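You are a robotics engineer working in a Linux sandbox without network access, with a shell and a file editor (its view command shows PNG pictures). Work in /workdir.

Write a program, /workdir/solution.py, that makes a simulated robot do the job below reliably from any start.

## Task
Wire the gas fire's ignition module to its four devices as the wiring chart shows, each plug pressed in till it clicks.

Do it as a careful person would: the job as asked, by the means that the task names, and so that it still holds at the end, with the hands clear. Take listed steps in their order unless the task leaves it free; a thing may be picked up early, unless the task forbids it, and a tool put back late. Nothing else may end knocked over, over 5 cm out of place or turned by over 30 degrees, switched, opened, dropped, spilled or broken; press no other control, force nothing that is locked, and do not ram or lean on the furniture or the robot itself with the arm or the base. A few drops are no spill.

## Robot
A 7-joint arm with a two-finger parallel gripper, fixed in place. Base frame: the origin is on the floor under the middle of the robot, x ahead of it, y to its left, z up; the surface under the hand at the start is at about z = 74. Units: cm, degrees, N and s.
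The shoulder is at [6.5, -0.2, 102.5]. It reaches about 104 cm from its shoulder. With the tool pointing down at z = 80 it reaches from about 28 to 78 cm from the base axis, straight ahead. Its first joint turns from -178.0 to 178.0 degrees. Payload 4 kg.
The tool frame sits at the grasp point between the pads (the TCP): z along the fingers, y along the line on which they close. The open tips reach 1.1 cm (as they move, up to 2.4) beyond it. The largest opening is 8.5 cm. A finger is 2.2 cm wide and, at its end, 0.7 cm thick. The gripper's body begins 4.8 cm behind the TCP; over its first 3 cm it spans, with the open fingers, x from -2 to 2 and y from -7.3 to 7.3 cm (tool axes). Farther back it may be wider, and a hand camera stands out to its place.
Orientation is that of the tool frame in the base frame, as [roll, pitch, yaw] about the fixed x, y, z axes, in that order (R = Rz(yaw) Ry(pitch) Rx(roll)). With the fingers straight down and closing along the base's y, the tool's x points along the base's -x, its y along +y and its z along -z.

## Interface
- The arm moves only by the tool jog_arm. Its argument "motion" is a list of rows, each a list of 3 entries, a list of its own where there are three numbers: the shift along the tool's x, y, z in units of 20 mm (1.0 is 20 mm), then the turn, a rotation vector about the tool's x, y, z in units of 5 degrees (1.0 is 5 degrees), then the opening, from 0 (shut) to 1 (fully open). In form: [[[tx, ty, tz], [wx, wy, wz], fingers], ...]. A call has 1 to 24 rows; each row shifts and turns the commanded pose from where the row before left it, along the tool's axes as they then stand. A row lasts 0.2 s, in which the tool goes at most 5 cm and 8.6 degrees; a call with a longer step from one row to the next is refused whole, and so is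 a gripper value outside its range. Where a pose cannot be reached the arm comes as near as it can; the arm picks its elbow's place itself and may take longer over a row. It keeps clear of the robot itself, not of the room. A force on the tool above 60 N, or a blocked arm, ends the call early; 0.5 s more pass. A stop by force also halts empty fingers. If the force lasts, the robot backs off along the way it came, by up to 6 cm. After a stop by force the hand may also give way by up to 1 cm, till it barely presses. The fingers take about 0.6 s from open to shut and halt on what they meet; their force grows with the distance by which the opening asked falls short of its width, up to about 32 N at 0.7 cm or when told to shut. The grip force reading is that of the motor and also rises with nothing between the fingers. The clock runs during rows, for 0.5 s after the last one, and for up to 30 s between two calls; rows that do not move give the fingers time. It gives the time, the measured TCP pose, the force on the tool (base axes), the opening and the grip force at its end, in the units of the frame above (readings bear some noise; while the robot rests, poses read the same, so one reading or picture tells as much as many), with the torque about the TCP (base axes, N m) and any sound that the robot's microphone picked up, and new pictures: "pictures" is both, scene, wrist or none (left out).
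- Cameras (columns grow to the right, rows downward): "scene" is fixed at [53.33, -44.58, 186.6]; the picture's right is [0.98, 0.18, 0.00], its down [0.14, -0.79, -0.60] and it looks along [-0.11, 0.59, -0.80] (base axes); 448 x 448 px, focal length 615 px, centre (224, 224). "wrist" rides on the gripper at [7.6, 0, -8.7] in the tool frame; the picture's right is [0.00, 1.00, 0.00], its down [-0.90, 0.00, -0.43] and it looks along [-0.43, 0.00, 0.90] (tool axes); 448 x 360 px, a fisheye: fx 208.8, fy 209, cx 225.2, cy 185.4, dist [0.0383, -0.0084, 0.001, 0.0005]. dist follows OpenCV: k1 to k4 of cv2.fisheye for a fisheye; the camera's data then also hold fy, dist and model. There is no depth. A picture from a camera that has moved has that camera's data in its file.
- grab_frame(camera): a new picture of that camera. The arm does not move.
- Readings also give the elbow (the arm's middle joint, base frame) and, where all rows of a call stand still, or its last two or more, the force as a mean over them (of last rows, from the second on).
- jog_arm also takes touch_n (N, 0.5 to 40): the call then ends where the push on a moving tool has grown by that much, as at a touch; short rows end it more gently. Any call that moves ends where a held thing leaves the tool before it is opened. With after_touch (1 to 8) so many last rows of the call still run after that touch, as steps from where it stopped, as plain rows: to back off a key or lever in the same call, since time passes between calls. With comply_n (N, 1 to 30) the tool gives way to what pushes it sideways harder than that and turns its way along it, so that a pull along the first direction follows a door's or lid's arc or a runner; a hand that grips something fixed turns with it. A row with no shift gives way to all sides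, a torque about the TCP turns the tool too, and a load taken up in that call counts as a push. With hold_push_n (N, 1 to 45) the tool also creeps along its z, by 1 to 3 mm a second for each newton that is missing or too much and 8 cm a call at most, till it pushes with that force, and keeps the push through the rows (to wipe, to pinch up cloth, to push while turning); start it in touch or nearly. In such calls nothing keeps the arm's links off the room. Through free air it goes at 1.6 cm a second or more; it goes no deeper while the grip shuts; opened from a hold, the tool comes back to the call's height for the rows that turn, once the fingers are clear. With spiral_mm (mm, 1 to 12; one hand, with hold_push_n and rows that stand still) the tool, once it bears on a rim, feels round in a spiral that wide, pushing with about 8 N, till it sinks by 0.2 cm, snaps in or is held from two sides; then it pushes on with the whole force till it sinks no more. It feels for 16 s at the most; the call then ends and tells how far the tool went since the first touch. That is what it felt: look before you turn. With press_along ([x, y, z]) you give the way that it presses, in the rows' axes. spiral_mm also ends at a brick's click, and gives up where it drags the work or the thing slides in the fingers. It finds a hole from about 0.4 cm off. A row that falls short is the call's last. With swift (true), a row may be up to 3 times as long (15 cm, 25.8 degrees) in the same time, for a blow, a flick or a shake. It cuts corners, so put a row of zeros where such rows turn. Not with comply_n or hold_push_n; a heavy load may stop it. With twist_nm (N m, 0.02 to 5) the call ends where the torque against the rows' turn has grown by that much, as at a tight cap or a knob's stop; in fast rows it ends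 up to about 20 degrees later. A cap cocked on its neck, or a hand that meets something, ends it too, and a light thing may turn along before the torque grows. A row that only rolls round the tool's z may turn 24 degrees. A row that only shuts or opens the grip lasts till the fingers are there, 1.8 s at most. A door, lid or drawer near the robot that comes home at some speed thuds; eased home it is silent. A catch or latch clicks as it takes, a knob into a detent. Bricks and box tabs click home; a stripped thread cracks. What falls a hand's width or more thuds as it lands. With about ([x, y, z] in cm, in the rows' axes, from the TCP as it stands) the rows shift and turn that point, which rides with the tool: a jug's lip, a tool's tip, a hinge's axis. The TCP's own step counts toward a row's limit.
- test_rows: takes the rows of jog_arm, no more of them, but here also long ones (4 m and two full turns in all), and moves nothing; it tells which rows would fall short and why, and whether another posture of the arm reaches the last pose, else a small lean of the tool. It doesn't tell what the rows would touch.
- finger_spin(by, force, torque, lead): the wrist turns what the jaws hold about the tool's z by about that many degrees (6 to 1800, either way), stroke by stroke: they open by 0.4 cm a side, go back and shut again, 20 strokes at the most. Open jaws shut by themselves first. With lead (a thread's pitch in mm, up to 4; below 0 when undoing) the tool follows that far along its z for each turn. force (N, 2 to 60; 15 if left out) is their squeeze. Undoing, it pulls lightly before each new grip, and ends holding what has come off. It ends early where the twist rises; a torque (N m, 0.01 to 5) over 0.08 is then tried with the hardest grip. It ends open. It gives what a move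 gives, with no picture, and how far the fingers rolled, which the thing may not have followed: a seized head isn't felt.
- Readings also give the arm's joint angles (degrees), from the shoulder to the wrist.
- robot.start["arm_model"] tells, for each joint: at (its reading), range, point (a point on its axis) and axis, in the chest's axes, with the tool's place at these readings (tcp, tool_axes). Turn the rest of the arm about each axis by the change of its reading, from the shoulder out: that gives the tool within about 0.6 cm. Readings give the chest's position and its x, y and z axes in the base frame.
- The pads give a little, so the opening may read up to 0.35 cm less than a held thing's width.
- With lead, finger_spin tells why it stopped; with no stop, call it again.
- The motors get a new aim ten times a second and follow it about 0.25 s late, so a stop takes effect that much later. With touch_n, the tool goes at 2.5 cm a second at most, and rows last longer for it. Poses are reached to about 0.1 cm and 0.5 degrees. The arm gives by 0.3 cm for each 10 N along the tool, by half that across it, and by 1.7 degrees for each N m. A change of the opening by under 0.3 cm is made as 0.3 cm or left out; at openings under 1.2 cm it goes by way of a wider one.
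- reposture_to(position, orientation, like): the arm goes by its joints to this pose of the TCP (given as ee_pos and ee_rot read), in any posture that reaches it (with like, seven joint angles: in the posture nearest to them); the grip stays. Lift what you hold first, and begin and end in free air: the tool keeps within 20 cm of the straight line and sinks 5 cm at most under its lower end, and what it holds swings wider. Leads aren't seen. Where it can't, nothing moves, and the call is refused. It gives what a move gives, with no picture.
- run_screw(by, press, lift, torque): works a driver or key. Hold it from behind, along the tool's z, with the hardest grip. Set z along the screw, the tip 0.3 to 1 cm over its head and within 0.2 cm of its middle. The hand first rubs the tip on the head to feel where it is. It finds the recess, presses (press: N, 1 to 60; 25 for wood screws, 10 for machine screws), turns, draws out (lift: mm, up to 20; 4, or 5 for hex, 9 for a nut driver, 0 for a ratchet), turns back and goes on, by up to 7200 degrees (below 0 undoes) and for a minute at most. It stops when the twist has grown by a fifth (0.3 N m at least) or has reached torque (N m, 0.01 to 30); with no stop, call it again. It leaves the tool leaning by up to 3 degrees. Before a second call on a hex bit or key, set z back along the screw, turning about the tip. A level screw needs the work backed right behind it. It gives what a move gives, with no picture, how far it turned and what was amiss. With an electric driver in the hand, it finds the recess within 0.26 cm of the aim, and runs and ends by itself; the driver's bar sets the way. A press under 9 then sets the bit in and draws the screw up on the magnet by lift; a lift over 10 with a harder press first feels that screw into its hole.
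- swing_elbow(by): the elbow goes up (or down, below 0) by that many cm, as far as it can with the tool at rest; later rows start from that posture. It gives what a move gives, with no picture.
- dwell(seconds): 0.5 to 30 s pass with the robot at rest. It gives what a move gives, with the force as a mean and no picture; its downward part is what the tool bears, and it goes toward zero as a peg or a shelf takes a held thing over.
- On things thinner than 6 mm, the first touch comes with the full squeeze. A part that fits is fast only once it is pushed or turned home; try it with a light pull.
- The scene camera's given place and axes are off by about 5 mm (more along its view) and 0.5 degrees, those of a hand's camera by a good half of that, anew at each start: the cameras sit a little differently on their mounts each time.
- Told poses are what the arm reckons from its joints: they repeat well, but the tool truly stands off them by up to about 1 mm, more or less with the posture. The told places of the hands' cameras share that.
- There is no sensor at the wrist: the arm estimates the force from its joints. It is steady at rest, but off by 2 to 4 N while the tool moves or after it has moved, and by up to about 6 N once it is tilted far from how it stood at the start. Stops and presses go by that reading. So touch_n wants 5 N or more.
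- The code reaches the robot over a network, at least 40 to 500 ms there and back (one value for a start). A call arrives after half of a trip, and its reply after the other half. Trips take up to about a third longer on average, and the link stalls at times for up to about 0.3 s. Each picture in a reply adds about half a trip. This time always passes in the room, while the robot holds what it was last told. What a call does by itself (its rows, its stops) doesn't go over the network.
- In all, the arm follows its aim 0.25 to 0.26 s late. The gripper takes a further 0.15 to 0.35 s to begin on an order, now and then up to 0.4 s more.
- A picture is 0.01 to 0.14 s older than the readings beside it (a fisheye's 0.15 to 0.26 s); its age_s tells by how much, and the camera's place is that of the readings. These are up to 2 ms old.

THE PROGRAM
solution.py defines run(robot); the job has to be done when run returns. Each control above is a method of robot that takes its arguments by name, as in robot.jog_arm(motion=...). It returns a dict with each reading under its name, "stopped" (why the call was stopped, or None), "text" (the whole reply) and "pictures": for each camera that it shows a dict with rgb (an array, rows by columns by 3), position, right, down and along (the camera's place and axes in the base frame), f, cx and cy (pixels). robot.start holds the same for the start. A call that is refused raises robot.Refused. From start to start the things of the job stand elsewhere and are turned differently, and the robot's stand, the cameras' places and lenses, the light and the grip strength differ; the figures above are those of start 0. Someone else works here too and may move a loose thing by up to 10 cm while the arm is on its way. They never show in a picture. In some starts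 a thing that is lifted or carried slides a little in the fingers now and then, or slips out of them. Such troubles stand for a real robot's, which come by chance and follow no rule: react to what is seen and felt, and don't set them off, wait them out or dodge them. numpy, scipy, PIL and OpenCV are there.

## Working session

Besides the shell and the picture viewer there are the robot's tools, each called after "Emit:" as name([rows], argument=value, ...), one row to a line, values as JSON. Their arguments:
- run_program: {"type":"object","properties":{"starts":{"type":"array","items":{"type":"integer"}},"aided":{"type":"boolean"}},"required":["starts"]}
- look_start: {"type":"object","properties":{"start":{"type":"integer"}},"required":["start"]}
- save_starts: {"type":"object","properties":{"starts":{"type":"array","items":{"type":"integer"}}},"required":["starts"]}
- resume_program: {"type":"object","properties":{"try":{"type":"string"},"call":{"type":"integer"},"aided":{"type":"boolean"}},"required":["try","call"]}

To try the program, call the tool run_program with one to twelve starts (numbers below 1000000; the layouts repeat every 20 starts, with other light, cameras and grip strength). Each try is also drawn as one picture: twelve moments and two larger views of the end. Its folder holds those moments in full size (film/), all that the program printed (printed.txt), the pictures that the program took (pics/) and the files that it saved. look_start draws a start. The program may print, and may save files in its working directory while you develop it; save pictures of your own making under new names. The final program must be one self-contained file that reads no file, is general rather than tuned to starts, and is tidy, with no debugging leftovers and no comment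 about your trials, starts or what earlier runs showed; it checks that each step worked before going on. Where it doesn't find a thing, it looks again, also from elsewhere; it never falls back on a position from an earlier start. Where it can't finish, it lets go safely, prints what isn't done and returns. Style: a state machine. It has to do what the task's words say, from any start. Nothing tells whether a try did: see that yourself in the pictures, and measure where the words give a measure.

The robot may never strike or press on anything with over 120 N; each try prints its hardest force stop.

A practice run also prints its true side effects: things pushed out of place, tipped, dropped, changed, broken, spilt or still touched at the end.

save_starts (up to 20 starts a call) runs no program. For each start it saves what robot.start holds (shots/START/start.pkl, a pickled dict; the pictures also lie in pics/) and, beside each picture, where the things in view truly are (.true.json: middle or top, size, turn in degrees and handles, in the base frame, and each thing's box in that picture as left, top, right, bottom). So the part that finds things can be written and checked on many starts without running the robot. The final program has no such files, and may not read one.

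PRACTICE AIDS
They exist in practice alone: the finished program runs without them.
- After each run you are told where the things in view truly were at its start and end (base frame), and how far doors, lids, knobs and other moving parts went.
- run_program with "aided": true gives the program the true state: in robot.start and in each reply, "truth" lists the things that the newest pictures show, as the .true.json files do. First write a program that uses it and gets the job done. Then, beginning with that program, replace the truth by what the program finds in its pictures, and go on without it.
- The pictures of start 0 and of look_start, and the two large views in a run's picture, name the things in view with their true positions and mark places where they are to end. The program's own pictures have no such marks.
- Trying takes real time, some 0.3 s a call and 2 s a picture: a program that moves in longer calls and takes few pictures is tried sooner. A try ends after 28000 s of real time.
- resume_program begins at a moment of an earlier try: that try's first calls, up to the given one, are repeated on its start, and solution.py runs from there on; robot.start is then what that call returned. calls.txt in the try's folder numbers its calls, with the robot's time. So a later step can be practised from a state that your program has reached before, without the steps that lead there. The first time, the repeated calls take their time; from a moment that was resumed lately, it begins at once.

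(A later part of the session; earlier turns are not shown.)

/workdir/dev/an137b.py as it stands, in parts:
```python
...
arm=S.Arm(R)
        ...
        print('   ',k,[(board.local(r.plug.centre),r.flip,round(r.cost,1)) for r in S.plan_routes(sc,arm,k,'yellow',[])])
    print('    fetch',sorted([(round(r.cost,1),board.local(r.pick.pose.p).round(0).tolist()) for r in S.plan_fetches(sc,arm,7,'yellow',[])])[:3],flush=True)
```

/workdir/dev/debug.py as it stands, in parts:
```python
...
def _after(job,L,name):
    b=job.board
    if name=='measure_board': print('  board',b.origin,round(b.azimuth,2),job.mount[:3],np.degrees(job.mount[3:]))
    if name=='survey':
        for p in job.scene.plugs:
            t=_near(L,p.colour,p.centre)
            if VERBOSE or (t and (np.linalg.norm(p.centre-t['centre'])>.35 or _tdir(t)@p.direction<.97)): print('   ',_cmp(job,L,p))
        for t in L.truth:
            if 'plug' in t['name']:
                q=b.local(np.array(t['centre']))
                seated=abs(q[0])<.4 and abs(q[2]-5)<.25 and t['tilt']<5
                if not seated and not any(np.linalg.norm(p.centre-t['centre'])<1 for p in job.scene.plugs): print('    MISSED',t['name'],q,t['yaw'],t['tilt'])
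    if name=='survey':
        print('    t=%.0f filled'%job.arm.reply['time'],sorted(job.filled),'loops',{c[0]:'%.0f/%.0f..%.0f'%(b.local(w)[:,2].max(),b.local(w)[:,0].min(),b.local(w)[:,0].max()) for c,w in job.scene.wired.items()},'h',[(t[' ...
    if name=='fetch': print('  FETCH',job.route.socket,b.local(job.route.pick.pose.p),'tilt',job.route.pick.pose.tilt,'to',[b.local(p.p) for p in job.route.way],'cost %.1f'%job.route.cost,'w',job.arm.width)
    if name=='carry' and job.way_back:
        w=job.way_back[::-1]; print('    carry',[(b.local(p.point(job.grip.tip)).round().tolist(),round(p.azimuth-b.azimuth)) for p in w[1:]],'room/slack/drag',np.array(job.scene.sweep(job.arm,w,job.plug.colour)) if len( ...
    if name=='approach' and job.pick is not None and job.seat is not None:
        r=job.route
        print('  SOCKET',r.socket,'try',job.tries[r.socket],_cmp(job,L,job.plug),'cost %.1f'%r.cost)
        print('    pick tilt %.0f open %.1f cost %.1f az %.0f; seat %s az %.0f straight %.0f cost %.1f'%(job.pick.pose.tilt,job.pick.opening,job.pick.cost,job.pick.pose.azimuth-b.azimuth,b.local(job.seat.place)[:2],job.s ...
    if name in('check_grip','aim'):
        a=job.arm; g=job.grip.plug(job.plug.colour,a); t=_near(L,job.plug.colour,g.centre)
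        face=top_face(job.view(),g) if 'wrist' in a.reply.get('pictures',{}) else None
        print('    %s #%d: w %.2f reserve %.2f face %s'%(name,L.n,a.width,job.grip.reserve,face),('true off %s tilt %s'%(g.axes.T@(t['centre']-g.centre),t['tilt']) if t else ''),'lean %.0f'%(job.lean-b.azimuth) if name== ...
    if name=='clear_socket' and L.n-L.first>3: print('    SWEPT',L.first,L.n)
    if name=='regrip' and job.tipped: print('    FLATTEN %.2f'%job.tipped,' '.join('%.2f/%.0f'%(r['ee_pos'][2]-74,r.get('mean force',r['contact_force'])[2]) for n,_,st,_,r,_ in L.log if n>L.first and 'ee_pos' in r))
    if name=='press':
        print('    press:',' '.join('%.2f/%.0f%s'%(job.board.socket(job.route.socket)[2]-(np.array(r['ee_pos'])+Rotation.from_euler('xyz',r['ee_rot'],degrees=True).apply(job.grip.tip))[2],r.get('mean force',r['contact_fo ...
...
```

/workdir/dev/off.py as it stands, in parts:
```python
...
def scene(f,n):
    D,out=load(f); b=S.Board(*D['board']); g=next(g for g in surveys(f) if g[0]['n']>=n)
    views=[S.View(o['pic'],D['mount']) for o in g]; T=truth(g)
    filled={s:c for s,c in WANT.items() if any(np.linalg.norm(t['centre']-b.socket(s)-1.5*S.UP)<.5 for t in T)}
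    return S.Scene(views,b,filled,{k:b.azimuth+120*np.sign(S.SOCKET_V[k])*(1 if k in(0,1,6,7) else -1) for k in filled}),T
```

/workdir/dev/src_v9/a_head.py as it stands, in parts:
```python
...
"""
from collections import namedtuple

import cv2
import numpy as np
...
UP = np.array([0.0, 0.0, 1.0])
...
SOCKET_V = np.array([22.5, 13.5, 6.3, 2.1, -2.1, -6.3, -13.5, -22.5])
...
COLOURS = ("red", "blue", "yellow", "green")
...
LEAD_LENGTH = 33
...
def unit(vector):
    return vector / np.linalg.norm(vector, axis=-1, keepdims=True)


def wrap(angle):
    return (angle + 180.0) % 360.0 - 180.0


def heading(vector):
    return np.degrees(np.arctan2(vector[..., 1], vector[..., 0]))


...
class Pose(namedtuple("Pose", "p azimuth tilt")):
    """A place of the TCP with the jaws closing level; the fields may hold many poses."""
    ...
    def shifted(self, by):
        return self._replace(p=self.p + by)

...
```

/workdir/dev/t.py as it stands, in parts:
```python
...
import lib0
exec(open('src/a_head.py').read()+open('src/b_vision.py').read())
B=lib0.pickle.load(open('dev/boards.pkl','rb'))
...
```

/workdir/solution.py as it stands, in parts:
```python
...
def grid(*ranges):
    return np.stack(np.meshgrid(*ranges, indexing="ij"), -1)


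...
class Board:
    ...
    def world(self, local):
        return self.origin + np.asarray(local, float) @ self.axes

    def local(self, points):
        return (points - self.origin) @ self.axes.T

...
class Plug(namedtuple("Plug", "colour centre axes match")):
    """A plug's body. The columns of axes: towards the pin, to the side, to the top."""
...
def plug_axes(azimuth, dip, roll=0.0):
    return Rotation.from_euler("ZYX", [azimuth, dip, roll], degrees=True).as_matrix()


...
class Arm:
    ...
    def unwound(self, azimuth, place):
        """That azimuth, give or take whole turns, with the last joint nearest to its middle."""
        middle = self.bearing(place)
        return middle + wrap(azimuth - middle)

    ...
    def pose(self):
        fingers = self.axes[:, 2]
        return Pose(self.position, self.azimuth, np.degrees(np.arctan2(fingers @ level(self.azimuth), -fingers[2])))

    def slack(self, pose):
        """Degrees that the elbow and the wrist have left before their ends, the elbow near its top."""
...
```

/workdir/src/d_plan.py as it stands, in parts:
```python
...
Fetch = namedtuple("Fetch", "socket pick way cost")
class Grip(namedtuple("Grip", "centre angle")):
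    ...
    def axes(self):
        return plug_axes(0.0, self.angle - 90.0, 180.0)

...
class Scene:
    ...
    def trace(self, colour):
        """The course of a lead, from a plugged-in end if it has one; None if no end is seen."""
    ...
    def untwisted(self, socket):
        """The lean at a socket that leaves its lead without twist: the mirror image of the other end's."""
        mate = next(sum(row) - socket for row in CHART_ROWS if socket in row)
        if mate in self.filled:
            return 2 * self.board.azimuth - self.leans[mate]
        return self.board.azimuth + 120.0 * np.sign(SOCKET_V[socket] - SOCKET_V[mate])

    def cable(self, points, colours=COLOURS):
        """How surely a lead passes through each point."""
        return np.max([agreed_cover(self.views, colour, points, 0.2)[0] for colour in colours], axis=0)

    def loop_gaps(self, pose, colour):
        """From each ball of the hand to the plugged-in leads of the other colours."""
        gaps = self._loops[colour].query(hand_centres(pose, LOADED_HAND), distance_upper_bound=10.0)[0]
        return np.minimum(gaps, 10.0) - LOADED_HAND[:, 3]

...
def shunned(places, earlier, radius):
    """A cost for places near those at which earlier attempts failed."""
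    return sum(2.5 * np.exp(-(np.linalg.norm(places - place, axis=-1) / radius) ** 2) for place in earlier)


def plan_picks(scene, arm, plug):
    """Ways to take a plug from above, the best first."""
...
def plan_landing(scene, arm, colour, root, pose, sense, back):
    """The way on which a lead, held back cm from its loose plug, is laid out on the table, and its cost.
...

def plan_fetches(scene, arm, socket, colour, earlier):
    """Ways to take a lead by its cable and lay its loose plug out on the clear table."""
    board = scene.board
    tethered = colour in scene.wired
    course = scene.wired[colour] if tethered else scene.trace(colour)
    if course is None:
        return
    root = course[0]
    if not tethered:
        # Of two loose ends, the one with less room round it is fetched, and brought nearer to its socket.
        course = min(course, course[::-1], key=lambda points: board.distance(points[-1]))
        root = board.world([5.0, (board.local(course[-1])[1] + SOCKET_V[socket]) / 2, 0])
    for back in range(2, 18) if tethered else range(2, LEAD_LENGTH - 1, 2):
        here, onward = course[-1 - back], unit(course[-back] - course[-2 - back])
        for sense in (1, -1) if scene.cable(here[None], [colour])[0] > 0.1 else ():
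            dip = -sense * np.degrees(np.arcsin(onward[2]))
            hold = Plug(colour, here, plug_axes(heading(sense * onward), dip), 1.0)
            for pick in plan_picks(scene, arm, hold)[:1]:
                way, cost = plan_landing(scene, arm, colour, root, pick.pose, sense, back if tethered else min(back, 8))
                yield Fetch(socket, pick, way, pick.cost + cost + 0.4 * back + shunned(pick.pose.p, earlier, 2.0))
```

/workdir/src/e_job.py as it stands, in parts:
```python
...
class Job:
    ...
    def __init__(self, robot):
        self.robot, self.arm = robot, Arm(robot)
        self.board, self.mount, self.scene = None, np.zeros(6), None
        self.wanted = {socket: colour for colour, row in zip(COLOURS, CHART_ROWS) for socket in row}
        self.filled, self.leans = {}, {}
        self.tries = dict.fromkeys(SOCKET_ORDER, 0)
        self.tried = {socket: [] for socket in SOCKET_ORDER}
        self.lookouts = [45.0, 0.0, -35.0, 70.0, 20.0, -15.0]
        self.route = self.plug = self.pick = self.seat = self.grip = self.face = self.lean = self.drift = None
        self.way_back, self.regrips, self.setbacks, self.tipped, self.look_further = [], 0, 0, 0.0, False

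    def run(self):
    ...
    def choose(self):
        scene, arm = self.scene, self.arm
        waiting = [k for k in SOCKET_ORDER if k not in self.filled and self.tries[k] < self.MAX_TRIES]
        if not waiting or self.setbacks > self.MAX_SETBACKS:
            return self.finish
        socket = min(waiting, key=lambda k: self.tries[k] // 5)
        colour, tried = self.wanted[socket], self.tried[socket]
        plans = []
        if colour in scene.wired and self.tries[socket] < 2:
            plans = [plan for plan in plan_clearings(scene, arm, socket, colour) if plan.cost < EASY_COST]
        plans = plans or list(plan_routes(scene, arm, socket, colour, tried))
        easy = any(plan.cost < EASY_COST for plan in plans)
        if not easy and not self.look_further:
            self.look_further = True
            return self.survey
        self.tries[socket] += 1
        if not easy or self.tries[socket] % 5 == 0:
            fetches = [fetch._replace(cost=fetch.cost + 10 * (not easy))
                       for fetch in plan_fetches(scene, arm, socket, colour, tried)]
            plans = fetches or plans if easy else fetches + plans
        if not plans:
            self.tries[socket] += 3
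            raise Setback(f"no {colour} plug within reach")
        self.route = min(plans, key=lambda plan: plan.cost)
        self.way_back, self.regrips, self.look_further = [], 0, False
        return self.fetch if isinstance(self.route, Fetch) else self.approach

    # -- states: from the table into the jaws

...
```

View /workdir/v/b.png

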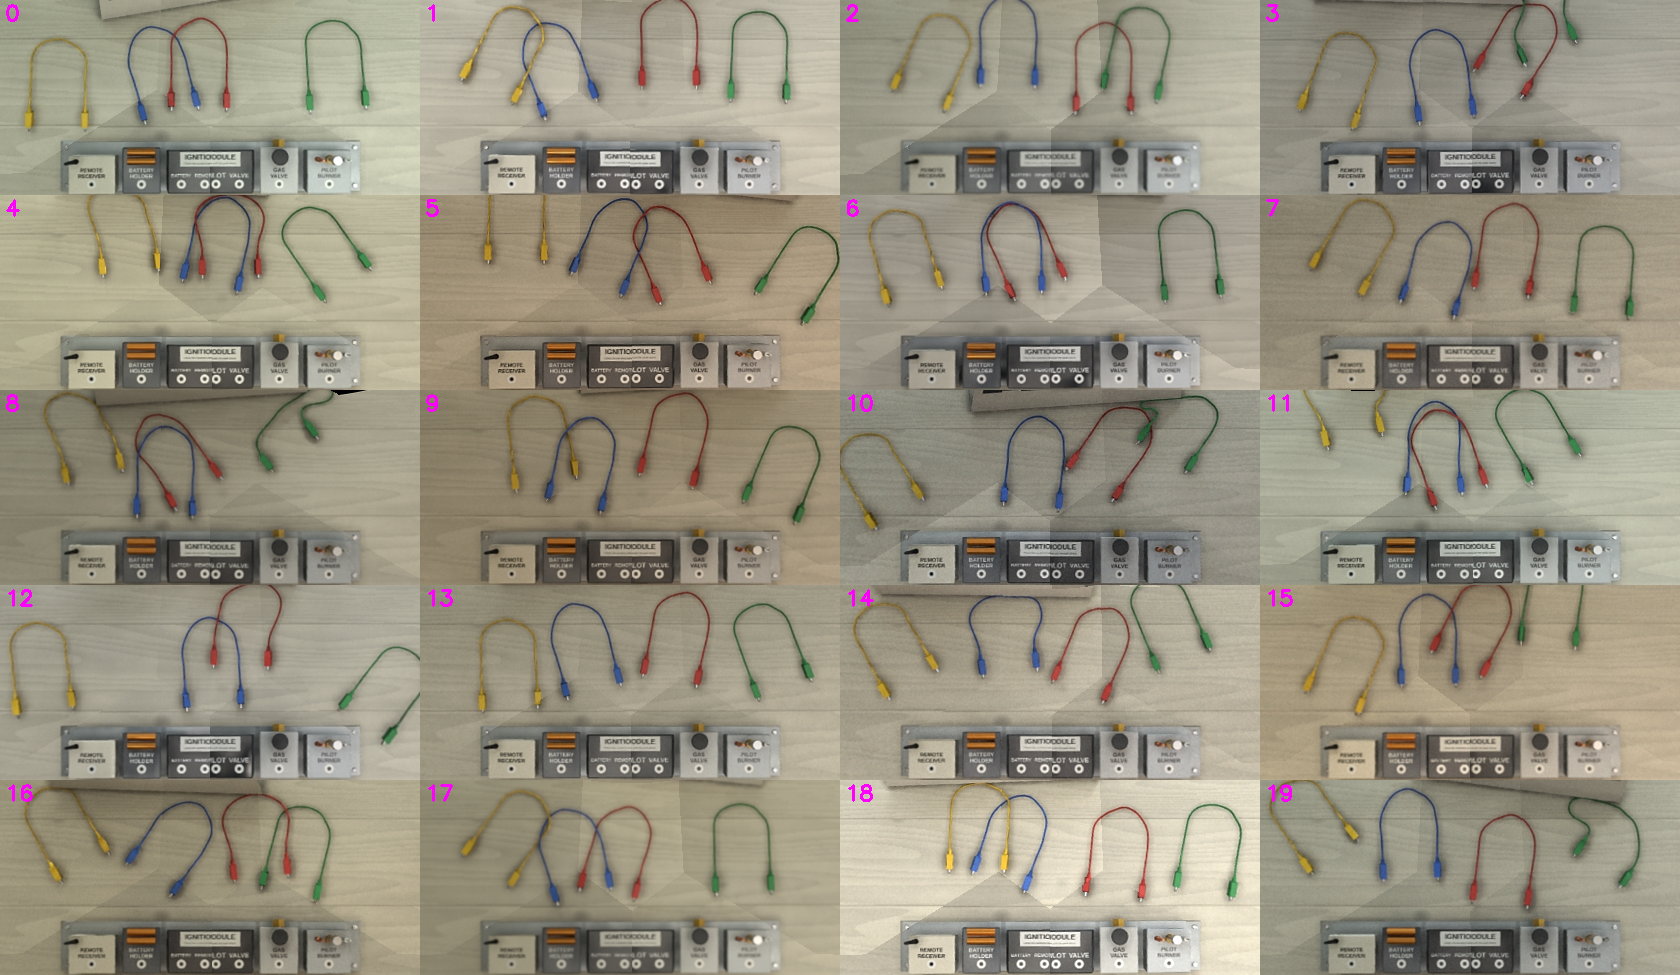

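```bash
cd /workdir && cat runs/033_start137/dbg.txt | cut -c1-200 | grep -v "repo \["
```

```text
[survey] #0
    t=716 filled [0, 1, 2, 3, 5, 6] loops {'r': '12/-0..12', 'b': '9/-1..8', 'g': '15/-9..0'} h []
[survey] #6
    t=743 filled [0, 1, 2, 3, 5, 6] loops {'r': '12/-0..12', 'b': '9/-0..8', 'g': '15/-9..0'} h []
      #22 jog_ t=787 p=[45.01  1.43 90.46] F=[-4.8  1.9 -3.4] w=0.19 J=[ 10  22  11 108  -5  51 -64] stopped in row 14: the force on the tool changed by as much as was asked; the commanded pose now li
  FETCH 7 [11.87  9.67  4.95] tilt 0.0 to [array([11.87,  9.67, 17.  ]), array([21.32, -3.3 , 17.  ]), array([18.  , -3.3 ,  5.65])] cost 15.6 w 0.19
fetch: stopped in row 14: the force on the tool changed by as much as was asked; the commanded pose now lies on the row's line, as far along as the tool got
[recover] #22
      #23 jog_ t=794 p=[45.02  1.33 77.28] F=[-4.   3.   1.5] w=0.19 J=[  6  37   7 117 -10  28 -58] stopped in row 14: the force on the tool changed by as much as was asked; the commanded pose now li
[survey] #24
    t=816 filled [0, 1, 2, 3, 5, 6] loops {'r': '9/-0..13', 'b': '9/-0..8', 'g': '15/-9..0'} h [('r', 0.1, 4)]
[survey] #31
    t=852 filled [0, 1, 2, 3, 5, 6] loops {'r': '9/0..13', 'b': '9/-0..8', 'g': '15/-9..0'} h [('r', 0.1, 4)]
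  SOCKET 7 try 2 y [ 8.37 18.98  1.19] az-102 dip-36 m0.85 | err [ 0.09  0.11 -0.01] ang 170 tilt 64 cost 11.8
    pick tilt 25 open 3.0 cost 4.5 az -102; seat [ 16. -16.] az 60 straight -116 cost 4.0 ASIDE yellow flip 180
      #50 jog_ t=905 p=[ 47.75 -20.18  77.34] F=[-0.4  0.6  0.3] w=1.32 J=[-48  54 -48 100  59  60  31] stopped in row 4: the force on the tool changed by as much as was asked; the commanded pose now 
[survey] #51
    y [ 15.27 -13.47   0.7 ] az163 dip-3 m0.89 | err [0.06 0.06 0.  ] ang 176 tilt 90
    y [8.32 0.84 1.82] az-3 dip42 m0.88 | err [-0.08  0.07  0.02] ang 55 tilt 48
    t=926 filled [0, 1, 2, 3, 5, 6] loops {'r': '9/-0..14', 'b': '9/-0..6', 'g': '14/-10..0'} h [('r', 0.1, 2), ('b', 0.1, 3), ('b', 0.1, 3)]
  SOCKET 7 try 3 y [ 15.26 -13.47   0.63] az-17 dip0 m0.90 | err [ 0.04  0.06 -0.07] ang 2 tilt 90 cost 6.1
    pick tilt 0 open 3.0 cost 0.0 az -17; seat [ 16. -12.] az 60 straight -110 cost 3.6 ASIDE yellow flip 180
[survey] #66
    y [8.34 0.85 1.84] az-3 dip42 m0.88 | err [-0.06 -0.01  0.04] ang 55 tilt 48
    y [ 16.35 -12.05   0.7 ] az-164 dip2 m0.87 | err [ 0.04  0.08 -0.2 ] ang 178 tilt 90
    t=971 filled [0, 1, 2, 3, 5, 6] loops {'r': '9/-0..13', 'b': '9/-0..6', 'g': '15/-9..0'} h [('r', 0.1, 2), ('b', 0.1, 3), ('b', 0.1, 3)]
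  SOCKET 7 try 4 y [ 16.36 -12.03   0.63] az-164 dip0 m0.88 | err [ 0.05  0.1  -0.27] ang 179 tilt 90 cost 4.8
    pick tilt 0 open 3.0 cost 1.0 az -164; seat [ 16. -12.] az -120 straight -110 cost 3.2 
    check_grip #85: w 1.27 reserve -0.09 face [-0.12 -2.8  -0.06] true off [-1.13 -0.    1.68] tilt 91 
check_grip: the plug is not in the jaws
[recover] #85
[survey] #87
    y [8.35 0.86 1.8 ] az-4 dip43 m0.90 | err [-0.05 -0.   -0.  ] ang 55 tilt 48
    y [17.5  -9.85  0.66] az-131 dip5 m0.88 | err [0.08 0.08 0.06] ang 166 tilt 90
    t=1031 filled [0, 1, 2, 3, 5, 6] loops {'r': '9/-0..13', 'b': '9/-1..6', 'g': '14/-10..0'} h [('r', 0.1, 2), ('b', 0.1, 3), ('b', 0.1, 3)]
  FETCH 7 [ 6.32 -3.58  6.7 ] tilt -12.0 to [array([ 6.32, -3.58, 15.  ]), array([ 22.02, -10.76,  15.  ]), array([ 18.2 , -10.76,   5.05])] cost 6.6 w 3.0
[survey] #99
    y [ 17.47 -11.1    0.69] az-172 dip6 m0.87 | err [0.06 0.03 0.09] ang 165 tilt 90
    t=1094 filled [0, 1, 2, 3, 5, 6] loops {'r': '9/-0..14', 'b': '9/-0..7', 'g': '14/-9..0'} h [('r', 0.1, 2), ('b', 0.1, 3), ('b', 0.1, 2)]
[survey] #107
    y [ 17.44 -11.09   0.66] az-173 dip3 m0.87 | err [0.03 0.04 0.06] ang 167 tilt 90
    t=1130 filled [0, 1, 2, 3, 5, 6] loops {'r': '9/-0..14', 'b': '9/-0..7', 'g': '15/-9..0'} h [('r', 0.1, 2), ('b', 0.1, 3), ('b', 0.1, 2)]
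  FETCH 4 [17.93 -9.6   5.65] tilt 0.0 to [array([17.93, -9.6 , 15.  ]), array([22.02, -6.83, 15.  ]), array([18.2 , -6.83,  5.05])] cost 13.4 w 3.05
[survey] #122
    y [19.2  -9.9   0.64] az-150 dip6 m0.87 | err [0.09 0.02 0.04] ang 174 tilt 90
    t=1198 filled [0, 1, 2, 3, 5, 6] loops {'r': '9/-0..14', 'b': '9/-0..7', 'g': '15/-9..0'} h [('r', 0.1, 2), ('b', 0.1, 3), ('b', 0.1, 2)]
[survey] #130
    y [19.18 -9.9   0.62] az-151 dip4 m0.88 | err [0.07 0.03 0.02] ang 176 tilt 90
    t=1232 filled [0, 1, 2, 3, 5, 6] loops {'r': '9/-0..14', 'b': '9/-0..7', 'g': '15/-9..0'} h [('r', 0.1, 2), ('b', 0.1, 3), ('b', 0.1, 2)]
  FETCH 4 [19.11 -7.79  5.53] tilt 0.0 to [array([19.11, -7.79, 15.  ]), array([22.02, -6.13, 15.  ]), array([18.2 , -6.13,  5.05])] cost 13.9 w 3.05
[survey] #145
    y [18.65 -9.45  0.61] az-166 dip4 m0.87 | err [0.03 0.07 0.02] ang 174 tilt 90
    t=1295 filled [0, 1, 2, 3, 5, 6] loops {'r': '9/-0..14', 'b': '9/-0..7', 'g': '15/-9..0'} h [('r', 0.1, 2), ('b', 0.1, 3), ('b', 0.1, 2)]
[survey] #152
    y [18.66 -9.43  0.63] az-167 dip4 m0.87 | err [0.04 0.1  0.03] ang 174 tilt 90
    t=1335 filled [0, 1, 2, 3, 5, 6] loops {'r': '9/-0..14', 'b': '9/0..7', 'g': '14/-9..0'} h [('r', 0.1, 2), ('b', 0.1, 3), ('b', 0.1, 2)]
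  FETCH 4 [20.78 -0.92  7.34] tilt 0.0 to [array([20.78, -0.92, 15.  ]), array([22.02, -2.15, 15.  ]), array([18.2 , -2.15,  5.05])] cost 13.6 w 3.05
[survey] #168
    y [ 17.4  -10.23   0.69] az-151 dip5 m0.83 | err [-0.01  0.1   0.09] ang 174 tilt 90
    t=1398 filled [0, 1, 2, 3, 5, 6] loops {'r': '9/-0..14', 'b': '9/0..7', 'g': '15/-9..0'} h [('r', 0.1, 2), ('b', 0.1, 3), ('b', 0.1, 2)]
[survey] #175
    y [ 17.42 -10.19   0.61] az-152 dip4 m0.80 | err [0.01 0.14 0.01] ang 173 tilt 90
    y [17.25 -6.9   0.79] az-109 dip-8 m0.73 | err [ 0.04 -0.07  0.19] ang 16 tilt 90
    t=1431 filled [0, 1, 2, 3, 5, 6] loops {'r': '9/-0..14', 'b': '9/-0..7', 'g': '15/-9..0'} h [('r', 0.1, 2), ('b', 0.1, 3), ('b', 0.1, 2)]
  FETCH 4 [17.08 -3.46  8.18] tilt 0.0 to [array([17.08, -3.46, 17.  ]), array([21.32, -3.33, 17.  ]), array([18.  , -3.33,  5.65])] cost 13.6 w 3.05
[survey] #190
    y [ 16.98 -10.64   0.64] az-168 dip6 m0.84 | err [0.07 0.09 0.04] ang 173 tilt 90
    y [18.28 -6.14  0.73] az-122 dip-3 m0.81 | err [0.07 0.09 0.13] ang 20 tilt 90
    t=1500 filled [0, 1, 2, 3, 5, 6] loops {'r': '9/-0..14', 'b': '9/-0..7', 'g': '15/-9..0'} h [('r', 0.1, 2), ('b', 0.1, 3), ('b', 0.1, 2)]
[survey] #198
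    y [ 16.98 -10.65   0.52] az-169 dip5 m0.85 | err [ 0.07  0.08 -0.08] ang 174 tilt 90
    y [18.29 -6.12  0.66] az-122 dip-2 m0.83 | err [0.08 0.11 0.06] ang 21 tilt 90
    t=1536 filled [0, 1, 2, 3, 5, 6] loops {'r': '9/-0..14', 'b': '9/-0..7', 'g': '15/-9..0'} h [('r', 0.1, 2), ('b', 0.1, 3), ('b', 0.1, 2)]
  FETCH 4 [14.53 -8.94  4.99] tilt 0.0 to [array([14.53, -8.94, 17.  ]), array([21.32, -6.4 , 17.  ]), array([18.  , -6.4 ,  5.65])] cost 13.9 w 3.0
[survey] #213
    y [20.68 -8.45  0.79] az-164 dip1 m0.86 | err [0.06 0.07 0.19] ang 155 tilt 90
    y [19.11 -2.34  0.67] az-68 dip0 m0.83 | err [0.01 0.09 0.07] ang 180 tilt 90
    t=1612 filled [0, 1, 2, 3, 5, 6] loops {'r': '9/-0..13', 'b': '9/-0..7', 'g': '15/-9..0'} h [('r', 0.1, 2), ('b', 0.1, 3), ('b', 0.1, 2)]
  SOCKET 7 try 6 y [20.7  -8.38  0.63] az-164 dip0 m0.86 | err [0.09 0.14 0.03] ang 155 tilt 90 cost 2.4
    pick tilt 0 open 3.0 cost 0.6 az -164; seat [ 23.5 -10. ] az -105 straight -133 cost 1.1 
      #226 jog_ t=1637 p=[ 51.65 -13.45  77.65] F=[-0.9  0.6  2.7] w=2.95 J=[   1   45   28  101  -30   42 -121] stopped in row 4: the force on the tool changed by as much as was asked; the commanded 
take: the fingers landed on something
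[recover] #226
[survey] #226
    y [ 21.17 -11.39   0.63] az-175 dip5 m0.85 | err [0.05 0.13 0.03] ang 169 tilt 90
    y [19.12 -2.27  0.65] az-69 dip-2 m0.84 | err [0.01 0.15 0.06] ang 178 tilt 90
    t=1657 filled [0, 1, 2, 3, 5, 6] loops {'r': '9/-0..14', 'b': '9/-0..8', 'g': '15/-10..0'} h [('r', 0.1, 2), ('b', 0.1, 3), ('b', 0.1, 2)]
  SOCKET 7 try 7 y [ 21.17 -11.38   0.63] az-175 dip0 m0.87 | err [0.06 0.14 0.03] ang 170 tilt 90 cost 4.3
    pick tilt 0 open 3.0 cost 0.0 az -175; seat [ 23.5 -18. ] az -105 straight -133 cost 1.4 
      #239 jog_ t=1682 p=[ 52.09 -16.28  77.62] F=[0.1 1.5 1.8] w=3.05 J=[   1   47   33   98  -34   45 -127] stopped in row 4: the force on the tool changed by as much as was asked; the commanded pos
take: the fingers landed on something
[recover] #239
[survey] #239
    y [ 20.8  -13.67   0.66] az172 dip4 m0.89 | err [ 0.08  0.06 -0.24] ang 176 tilt 90
    y [19.15 -2.33  0.72] az-69 dip-1 m0.83 | err [0.05 0.1  0.12] ang 179 tilt 90
    t=1702 filled [0, 1, 2, 3, 5, 6] loops {'r': '9/-0..14', 'b': '9/0..7', 'g': '15/-9..0'} h [('r', 0.1, 2), ('b', 0.1, 3), ('b', 0.1, 2)]
  SOCKET 7 try 8 y [ 20.71 -13.68   0.63] az-8 dip0 m0.89 | err [-0.01  0.05 -0.27] ang 2 tilt 90 cost 5.1
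    pick tilt 0 open 3.0 cost 0.6 az -8; seat [ 16. -22.] az 60 straight -134 cost 1.6 ASIDE yellow flip 180
[survey] #255
    y [ 15.95 -21.9    0.7 ] az-158 dip5 m0.86 | err [ 0.12  0.03 -0.2 ] ang 174 tilt 90
    t=1753 filled [0, 1, 2, 3, 5, 6] loops {'r': '9/-0..14', 'b': '9/0..7', 'g': '15/-9..0'} h [('r', 0.1, 2), ('b', 0.1, 3), ('b', 0.1, 2)]
  SOCKET 7 try 9 y [ 15.94 -21.86   0.63] az-160 dip0 m0.87 | err [ 0.11  0.06 -0.27] ang 179 tilt 90 cost 1.7
    pick tilt 0 open 3.0 cost 1.0 az -160; seat [ 16. -22.] az -120 straight -134 cost 0.2 
    check_grip #273: w 1.32 reserve 0.73 face [ 1.5  -1.71 -0.06] true off [-0.21 -0.04  0.67] tilt 115 
    check_grip #276: w 1.27 reserve 0.37 face [ 1.51 -1.65 -0.07] true off [-0.16  0.01  0.57] tilt 111 
    FLATTEN 0.80 2.36/1 3.31/-0 3.46/3 3.43/9 3.41/15 3.41/19 3.40/25 3.38/31 3.38/36 3.48/2
regrip: the plug will not lie flat
[recover] #286
[survey] #287
    y [ 16.8  -20.34   0.7 ] az-145 dip4 m0.85 | err [ 0.07  0.09 -0.1 ] ang 175 tilt 90
    t=1832 filled [0, 1, 2, 3, 5, 6] loops {'r': '9/-0..14', 'b': '9/0..7', 'g': '15/-10..0'} h [('r', 0.1, 2), ('b', 0.1, 3), ('b', 0.1, 2)]
  FETCH 7 [13.09 -6.62  7.11] tilt 0.0 to [array([13.09, -6.62, 17.  ]), array([ 21.32, -12.79,  17.  ]), array([ 18.  , -12.79,   5.65])] cost 4.2 w 3.0
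[survey] #300
    y [ 18.88 -15.21   0.65] az-130 dip-3 m0.87 | err [0.06 0.12 0.05] ang 15 tilt 90
    y [ 16.19 -19.11   0.59] az-177 dip7 m0.84 | err [ 0.07  0.12 -0.01] ang 173 tilt 90
    t=1899 filled [0, 1, 2, 3, 5, 6] loops {'r': '9/-0..14', 'b': '9/-0..7', 'g': '14/-10..0'} h [('r', 0.1, 2), ('b', 0.1, 3), ('b', 0.1, 2)]
[survey] #308
    y [ 16.23 -19.13   0.65] az-177 dip2 m0.84 | err [0.11 0.1  0.06] ang 178 tilt 90
    t=1934 filled [0, 1, 2, 3, 5, 6] loops {'r': '9/-0..14', 'b': '9/-0..7', 'g': '15/-9..0'} h [('r', 0.1, 2), ('b', 0.1, 3), ('b', 0.1, 2)]
  FETCH 4 [ 14.81 -16.45   5.18] tilt 0.0 to [array([ 14.81, -16.45,  17.  ]), array([ 21.32, -10.95,  17.  ]), array([ 18.  , -10.95,   5.65])] cost 13.3 w 3.05
[survey] #324
    y [ 22.24 -19.59   0.8 ] az-165 dip5 m0.86 | err [0.12 0.13 0.2 ] ang 143 tilt 90
    y [ 20.84 -11.78   0.8 ] az-75 dip4 m0.84 | err [0.03 0.24 0.2 ] ang 176 tilt 90
    t=2013 filled [0, 1, 2, 3, 5, 6] loops {'r': '9/-0..14', 'b': '9/-0..7', 'g': '15/-9..0'} h [('r', 0.1, 2), ('b', 0.1, 3), ('b', 0.1, 2)]
[survey] #332
    y [ 22.2  -19.65   0.72] az-167 dip2 m0.90 | err [0.07 0.08 0.12] ang 145 tilt 90
    y [ 20.83 -11.78   0.78] az-74 dip6 m0.83 | err [0.02 0.24 0.18] ang 174 tilt 90
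    t=2045 filled [0, 1, 2, 3, 5, 6] loops {'r': '9/-0..14', 'b': '9/-0..8', 'g': '14/-9..0'} h [('r', 0.1, 2), ('b', 0.1, 3), ('b', 0.1, 2)]
  FETCH 4 [ 20.19 -17.11   5.81] tilt 0.0 to [array([ 20.19, -17.11,  17.  ]), array([ 21.32, -11.12,  17.  ]), array([ 18.  , -11.12,   5.65])] cost 13.2 w 3.0
[survey] #348
    y [ 20.69 -13.55   0.6 ] az-152 dip4 m0.86 | err [0.07 0.17 0.  ] ang 167 tilt 90
    y [20.58 -9.46  0.59] az-95 dip1 m0.82 | err [ 0.06 -0.04 -0.01] ang 33 tilt 90
    t=2124 filled [0, 1, 2, 3, 5, 6] loops {'r': '9/-0..14', 'b': '9/-0..7', 'g': '15/-9..0'} h [('r', 0.1, 2), ('b', 0.1, 3), ('b', 0.1, 2)]
[survey] #357
    y [ 20.68 -13.61   0.7 ] az-151 dip2 m0.87 | err [0.06 0.11 0.1 ] ang 169 tilt 90
    y [20.57 -9.39  0.7 ] az-96 dip-2 m0.80 | err [0.06 0.04 0.1 ] ang 32 tilt 90
    t=2156 filled [0, 1, 2, 3, 5, 6] loops {'r': '9/-0..14', 'b': '9/-0..8', 'g': '15/-9..0'} h [('r', 0.1, 2), ('b', 0.1, 3), ('b', 0.1, 2)]
  FETCH 4 [ 20.43 -11.6    5.8 ] tilt 0.0 to [array([ 20.43, -11.6 ,  15.  ]), array([22.02, -7.78, 15.  ]), array([18.2 , -7.78,  5.05])] cost 13.5 w 3.0
[survey] #372
    y [ 19.19 -12.14   0.58] az-148 dip3 m0.86 | err [ 0.08  0.08 -0.02] ang 176 tilt 90
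    y [20.43 -7.99  0.64] az-115 dip-3 m0.81 | err [ 0.02 -0.07  0.04] ang 20 tilt 90
    t=2221 filled [0, 1, 2, 3, 5, 6] loops {'r': '9/-0..14', 'b': '9/-0..7', 'g': '14/-9..0'} h [('r', 0.1, 2), ('b', 0.1, 3), ('b', 0.1, 2)]
[survey] #379
    y [ 19.2  -12.15   0.62] az-148 dip2 m0.87 | err [0.09 0.07 0.02] ang 177 tilt 90
    y [20.44 -8.02  0.61] az-116 dip-0 m0.82 | err [ 0.03 -0.1   0.01] ang 18 tilt 90
    t=2259 filled [0, 1, 2, 3, 5, 6] loops {'r': '9/-0..14', 'b': '9/-0..7', 'g': '15/-9..0'} h [('r', 0.1, 2), ('b', 0.1, 3), ('b', 0.1, 2)]
  FETCH 4 [21.43 -4.42  7.22] tilt 0.0 to [array([21.43, -4.42, 15.  ]), array([22.02, -3.94, 15.  ]), array([18.2 , -3.94,  5.05])] cost 13.7 w 3.05
[survey] #395
    y [ 18.33 -12.37   0.58] az-132 dip3 m0.88 | err [ 0.01  0.05 -0.02] ang 174 tilt 90
    y [16.44 -7.94  0.59] az-112 dip-2 m0.85 | err [ 0.02  0.09 -0.01] ang 28 tilt 90
    t=2322 filled [0, 1, 2, 3, 5, 6] loops {'r': '9/-0..14', 'b': '9/-0..7', 'g': '15/-10..0'} h [('r', 0.1, 2), ('b', 0.1, 3), ('b', 0.1, 2)]
[survey] #402
    y [ 18.31 -12.32   0.56] az-132 dip0 m0.87 | err [-0.    0.11 -0.04] ang 175 tilt 90
    y [16.41 -7.87  0.55] az-112 dip-4 m0.81 | err [ 0.    0.16 -0.05] ang 28 tilt 90
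    t=2358 filled [0, 1, 2, 3, 5, 6] loops {'r': '9/-0..14', 'b': '9/-0..7', 'g': '15/-9..0'} h [('r', 0.1, 2), ('b', 0.1, 3), ('b', 0.1, 2)]
  FETCH 4 [15.64 -6.26  7.43] tilt 0.0 to [array([15.64, -6.26, 17.  ]), array([21.32, -3.83, 17.  ]), array([18.  , -3.83,  5.65])] cost 14.0 w 3.05
[survey] #418
    y [ 18.16 -12.36   0.63] az-169 dip6 m0.87 | err [0.05 0.07 0.04] ang 173 tilt 90
    y [20.38 -6.58  0.7 ] az-116 dip-3 m0.86 | err [0.07 0.05 0.1 ] ang 20 tilt 90
    t=2429 filled [0, 1, 2, 3, 5, 6] loops {'r': '9/-0..14', 'b': '9/0..7', 'g': '15/-10..0'} h [('r', 0.1, 2), ('b', 0.1, 3), ('b', 0.1, 2)]
Not done: the yellow plug is not in the pilot burner socket.
Not done: the yellow plug is not in the module PILOT socket.
END red plug [ 0.09 13.45  5.1 ] 2
END red plug [-0.    6.25  5.  ] 0
END blue plug [-0.02 22.35  5.1 ] 3
END blue plug [0.1  1.95 5.1 ] 2
END yellow plug [20.31 -6.62  0.6 ] 90
END yellow plug [ 18.12 -12.43   0.6 ] 90
END green plug [ 0.01 -6.35  5.  ] 0
END green plug [  0.02 -13.55   5.  ] 0
RESULT filled 6 tries [0, 0, 0, 0, 0, 0, 10, 10] real 2031
```

View /workdir/runs/033_start137/film.png

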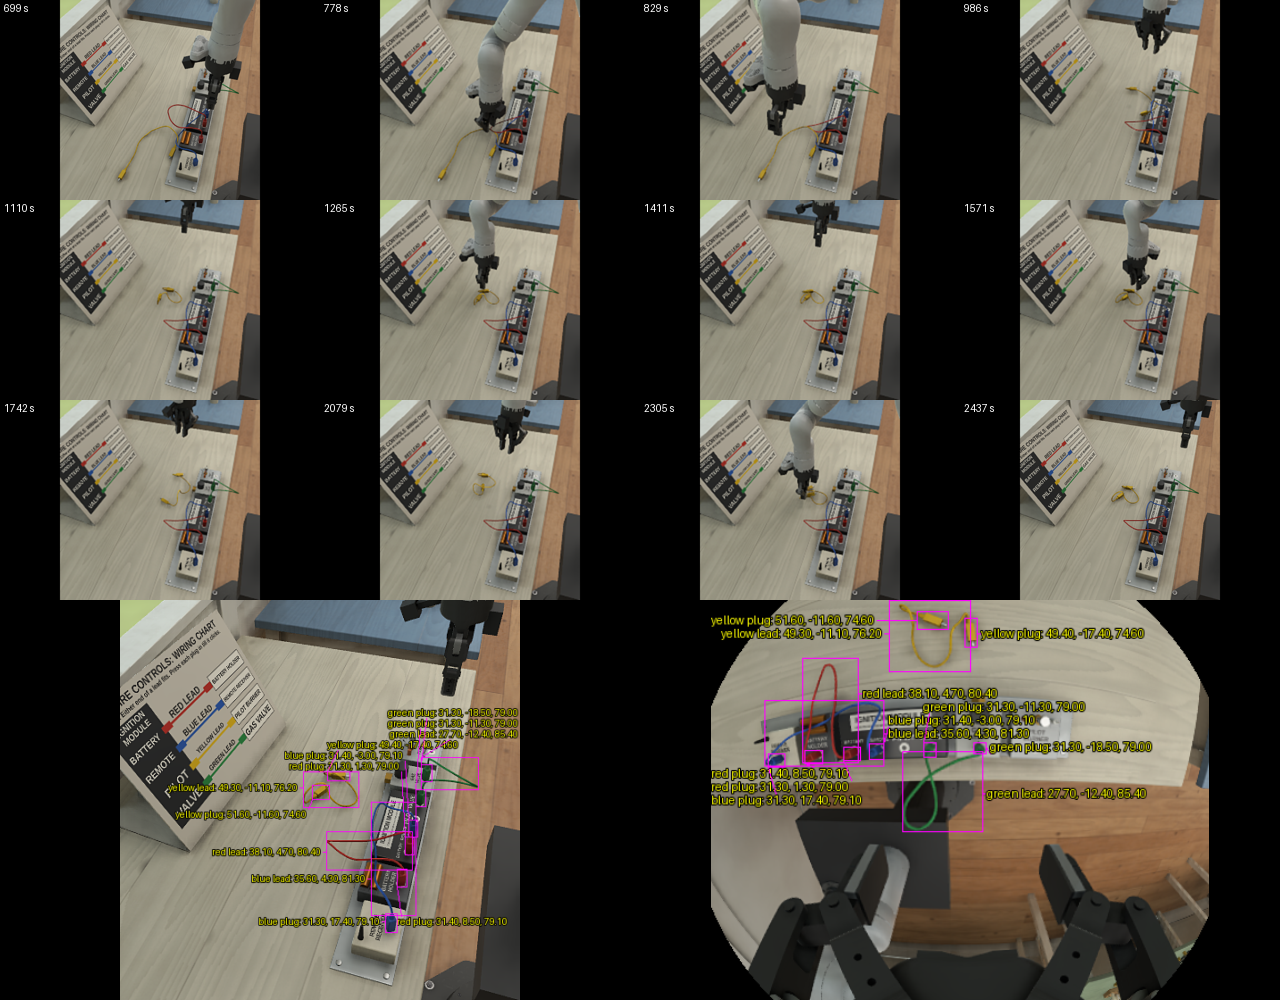

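```bash
cd /workdir && cp dev/src_v9/d_plan.py src/d_plan.py && python3 - <<'EOF'
def sub(f,a,b):
    s=open(f).read(); assert s.count(a)==1,(f,a,s.count(a)); open(f,'w').write(s.replace(a,b))
s=open('src/d_plan.py').read()
i=s.index('def plan_fetches')
s=s[:i]+'''def plan_stretching(scene, arm, socket, colour, pose, sense, back):
    """Like plan_landing, for a lead with two loose plugs: it hangs till it has untwisted, and is laid out straight."""
    board, hanging = scene.board, LEAD_LENGTH + 6.0 - back
    side = np.sign(wrap(scene.untwisted(socket) - board.azimuth))
    onward = side * board.axes[1]
    offsets = grid(np.arange(-4.0, 4.1, 2.0), np.arange(-15.0, 15.1, 5.0), [0.0]).reshape(-1, 3)
    end = board.world([20.0, SOCKET_V[socket], 0.0] + offsets) - (back + 3.0) * onward
    facing = arm.unwound(heading(sense * onward), end)
    over, down = (Pose(place, facing, 0.0 * facing)
                  for place in (end - hanging * onward + (hanging + 3.0) * UP, end + 3.5 * UP))
    strip = end[:, None] + np.outer(np.arange(-hanging, back + 6.0, 0.5), onward) + 0.2 * UP
    cost = (np.abs(offsets) @ [0.3, 0.1, 0] + np.abs(facing - pose.azimuth) / 180
            + 0.3 * (scene.cable(strip, [c for c in COLOURS if c != colour]) > 0.35).sum(1)
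            + np.maximum(1.0 - scene.loop_gaps(down, colour).min(1), 0)
            + 0.5 * np.maximum(15 - np.minimum(arm.slack(over), arm.slack(down)), 0))
    over, down = (Pose(*(field[cost.argmin()] for field in poses)) for poses in (over, down))
    raised = pose.shifted((12.0 if board.local(pose.p)[0] < 24 else 5.0) * UP)
    return [raised, *[over] * 10, down], cost.min()


def plan_fetches(scene, arm, socket, colour, earlier):
    """Ways to take a lead by its cable and lay a loose plug of it out on the clear table."""
    tethered = colour in scene.wired
    traced = scene.wired[colour] if tethered else scene.trace(colour)
    if traced is None:
        return
    for course, back in product([traced] if tethered else [traced, traced[::-1]], range(2, 18, 1 if tethered else 2)):
        here, onward = course[-1 - back], unit(course[-back] - course[-2 - back])
        for sense in (1, -1) if scene.cable(here[None], [colour])[0] > 0.1 else ():
            dip = -sense * np.degrees(np.arcsin(onward[2]))
            hold = Plug(colour, here, plug_axes(heading(sense * onward), dip), 1.0)
            for pick in plan_picks(scene, arm, hold)[:1]:
                way, cost = (plan_landing(scene, arm, colour, course[0], pick.pose, sense, back) if tethered else
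                             plan_stretching(scene, arm, socket, colour, pick.pose, sense, back))
                yield Fetch(socket, pick, way, pick.cost + cost + 0.4 * back + shunned(pick.pose.p, earlier, 2.0))


'''
open('src/d_plan.py','w').write(s)
sub('src/a_head.py','from collections import namedtuple\n','from collections import namedtuple\nfrom itertools import product\n')
sub('src/e_job.py','fetch.cost + 10 * (not easy))','fetch.cost + 10 * (not easy) + 5 * self.fetches)')
sub('src/e_job.py','''        self.way_back, self.regrips, self.look_further = [], 0, False
        return self.fetch if isinstance(self.route, Fetch) else self.approach
''','''        self.way_back, self.regrips, self.look_further = [], 0, False
        self.fetches = self.fetches + 1 if isinstance(self.route, Fetch) else 0
        return self.fetch if self.fetches else self.approach
''')
sub('src/e_job.py','''        self.way_back, self.regrips, self.setbacks, self.tipped, self.look_further = [], 0, 0, 0.0, False
''','''        self.regrips = self.fetches = self.setbacks = 0
        self.way_back, self.tipped, self.look_further = [], 0.0, False
''')
EOF
sed -i "s/\[b.local(p.p) for p in job.route.way\]/[b.local(p.p).round() for p in (job.route.way[0],*job.route.way[-2:])]/" dev/debug.py
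./build.sh final; tail -c 300 dev/src_v9/d_plan.py | cat -A | tail -4; awk 'length>120' solution.py
sed -i 's/sorted(\[(round(r.cost,1),board.local(r.pick.pose.p).round(0).tolist())/sorted([(round(r.cost,1),[board.local(q.p).round(0).tolist()+[round(q.azimuth)] for q in (r.pick.pose,*r.way[-2:])])/; s/for a,b in ((306.*/for a,b in ((306,310),(331,335),(382,386),(451,455),(474,479)):/' dev/an137b.py; time python3 dev/an137b.py | sed 's/np.float64//g; s/array//g'; sed -n 372,376p runs/033_start137/calls.txt
```

```text
                yield Fetch(socket, pick, way, pick.cost + cost + 0.4 * back * tethered$
                            + shunned(pick.pose.p, earlier, 2.0))$
$
$
306 310 [(([21.6, 31.2,  0.5]), 83, -1, (0.93), 48), (([ 8.4, 18.9,  1.2]), 83, 39, (0.88), 34)]
    7 [(([21.6, 31.2,  0.5]), 0, (12.6)), (([21.6, 31.2,  0.5]), 180, (47.0)), (([ 8.4, 18.9,  1.2]), 0, (29.0)), (([ 8.4, 18.9,  1.2]), 180, (12.6))]
    4 [(([21.6, 31.2,  0.5]), 0, (21.1)), (([21.6, 31.2,  0.5]), 180, (49.3)), (([ 8.4, 18.9,  1.2]), 0, (38.9)), (([ 8.4, 18.9,  1.2]), 180, (22.0))]
    fetch [((1.8), [[21.0, 26.0, 3.0, -96], [20.0, 19.0, 40.0, 90], [20.0, -18.0, 4.0, 90]]), ((1.8), [[21.0, 27.0, 3.0, 84], [20.0, 19.0, 40.0, -90], [20.0, -18.0, 4.0, -90]]), ((2.6), [[21.0, 24.0, 3.0, -96], [20.0, 19.0, 38.0, 90], [20.0, -16.0, 4.0, 90]])]
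331 335 [(([11.8, 24.5,  0.6]), 113, 0, (0.91), 48), (([ 8.4, 18.8,  1.2]), 83, 36, (0.85), 32)]
    7 [(([11.8, 24.5,  0.6]), 0, (15.1)), (([11.8, 24.5,  0.6]), 180, (41.3)), (([ 8.4, 18.8,  1.2]), 0, (32.2)), (([ 8.4, 18.8,  1.2]), 180, (12.4))]
    4 [(([11.8, 24.5,  0.6]), 0, (22.9)), (([11.8, 24.5,  0.6]), 180, (43.8)), (([ 8.4, 18.8,  1.2]), 0, (42.9)), (([ 8.4, 18.8,  1.2]), 180, (20.3))]
    fetch [((1.7), [[14.0, 20.0, 3.0, -67], [20.0, 19.0, 40.0, 90], [20.0, -18.0, 4.0, 90]]), ((2.1), [[13.0, 21.0, 3.0, 113], [20.0, 19.0, 40.0, -90], [20.0, -18.0, 4.0, -90]]), ((2.6), [[15.0, 18.0, 3.0, -63], [20.0, 19.0, 38.0, 90], [20.0, -16.0, 4.0, 90]])]
382 386 [(([14.4, 17.9,  0.5]), 125, 1, (0.84), 60)]
    7 [(([14.4, 17.9,  0.5]), 0, (22.5)), (([14.4, 17.9,  0.5]), 180, (6.6))]
    4 [(([14.4, 17.9,  0.5]), 0, (26.5)), (([14.4, 17.9,  0.5]), 180, (21.3))]
    fetch [((1.9), [[17.0, 14.0, 3.0, -62], [20.0, 19.0, 40.0, 90], [20.0, -18.0, 4.0, 90]]), ((2.4), [[17.0, 14.0, 3.0, 118], [20.0, 19.0, 40.0, -90], [20.0, -18.0, 4.0, -90]]), ((2.8), [[18.0, 12.0, 3.0, -62], [20.0, 19.0, 38.0, 90], [20.0, -16.0, 4.0, 90]])]
451 455 [(([10.7, 10.9,  1.3]), 67, 35, (0.87), 60)]
    7 [(([10.7, 10.9,  1.3]), 0, (14.1)), (([10.7, 10.9,  1.3]), 180, (32.7))]
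    4 [(([10.7, 10.9,  1.3]), 0, (30.4)), (([10.7, 10.9,  1.3]), 180, (37.9))]
    fetch [((2.3), [[10.0, 8.0, 6.0, 122], [20.0, 19.0, 40.0, -90], [20.0, -18.0, 4.0, -90]]), ((2.4), [[11.0, 11.0, 5.0, 66], [20.0, 19.0, 40.0, -90], [20.0, -18.0, 4.0, -90]]), ((2.9), [[10.0, 7.0, 6.0, -58], [20.0, 19.0, 40.0, 90], [20.0, -18.0, 4.0, 90]])]
474 479 [(([14.8, 11.6,  0.6]), -173, -1, (0.86), 60)]
    7 [(([14.8, 11.6,  0.6]), -180, (24.3)), (([14.8, 11.6,  0.6]), 180, (4.2))]
    4 [(([14.8, 11.6,  0.6]), -180, (31.7)), (([14.8, 11.6,  0.6]), 180, (18.3))]
    fetch [((2.2), [[19.0, 11.0, 3.0, -52], [20.0, 19.0, 40.0, 90], [20.0, -18.0, 4.0, 90]]), ((2.5), [[19.0, 11.0, 3.0, 128], [20.0, 19.0, 40.0, -90], [20.0, -18.0, 4.0, -90]]), ((2.7), [[19.0, 9.0, 3.0, 99], [20.0, 19.0, 38.0, -90], [20.0, -16.0, 4.0, -90]])]
372 1089.7 s jog_arm
373 1091.7 s jog_arm
374 1093.8 s jog_arm
375 1109.6 s jog_arm
376 1111.8 s jog_arm
real	2m2.331s
user	2m2.832s
sys	0m0.960s
```

```bash
cd /workdir && grep -H -E "SOCKET [6107] " runs/02[123]_*/dbg.txt | awk '{c=$NF; if (c>9) print $1,$2,$3,$4,$5,c}' | sed 's/runs.//;s/.dbg.txt//' ; grep -H -E "FETCH" runs/02[123]_*/dbg.txt | cut -c1-70
python3 - <<'EOF'
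def sub(f,a,b):
    s=open(f).read(); assert s.count(a)==1,(f,a,s.count(a)); open(f,'w').write(s.replace(a,b))
sub('/workdir/src/d_plan.py','cost = (np.abs(offsets) @ [0.3, 0.1, 0] + ','cost = (2.0 + np.abs(offsets) @ [0.3, 0.1, 0] + ')
EOF
./build.sh 0 dev/pre_x.py; tail -8 solution.py
```

```text
021_start17: SOCKET 7 try 3 10.9
021_start18: SOCKET 7 try 1 9.1
023_start77: SOCKET 7 try 1 12.2
runs/021_start17/dbg.txt:  FETCH 7 [23.72 22.27  2.6 ] tilt 0.0 to [ar
runs/021_start17/dbg.txt:  FETCH 7 [15.57 14.81  4.98] tilt 0.0 to [ar
runs/021_start17/dbg.txt:  FETCH 4 [4.96 1.27 7.44] tilt 25.0 to [arra
runs/021_start18/dbg.txt:  FETCH 4 [4.58 0.82 9.81] tilt 0.0 to [array
runs/022_start57/dbg.txt:  FETCH 7 [21.13 18.78  2.6 ] tilt 0.0 to [ar
runs/022_start57/dbg.txt:  FETCH 4 [5.38 0.37 7.82] tilt 0.0 to [array
runs/023_start53/dbg.txt:  FETCH 6 [ 17.52 -23.39   2.6 ] tilt 0.0 to 
runs/023_start56/dbg.txt:  FETCH 3 [14.37 20.46  2.6 ] tilt 0.0 to [ar
VERBOSE=0
def PRE(job):
    job.board=Board(*[31.298, -4.953, 74.001, -0.063]); job.mount=np.array([-0.16568, -0.10955, 0.0481, -0.0018, -0.00263, -0.00119])
    job.filled.update({6:'green',5:'green',1:'red',2:'red',0:'blue',3:'blue'}); job.leans.update({k:0. for k in job.filled}); job.scene=1
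    job.find_board=lambda: job.survey
    global plan_routes
    routes=plan_routes
    plan_routes=lambda *a: routes(*a) if job.tries[7] else []
```

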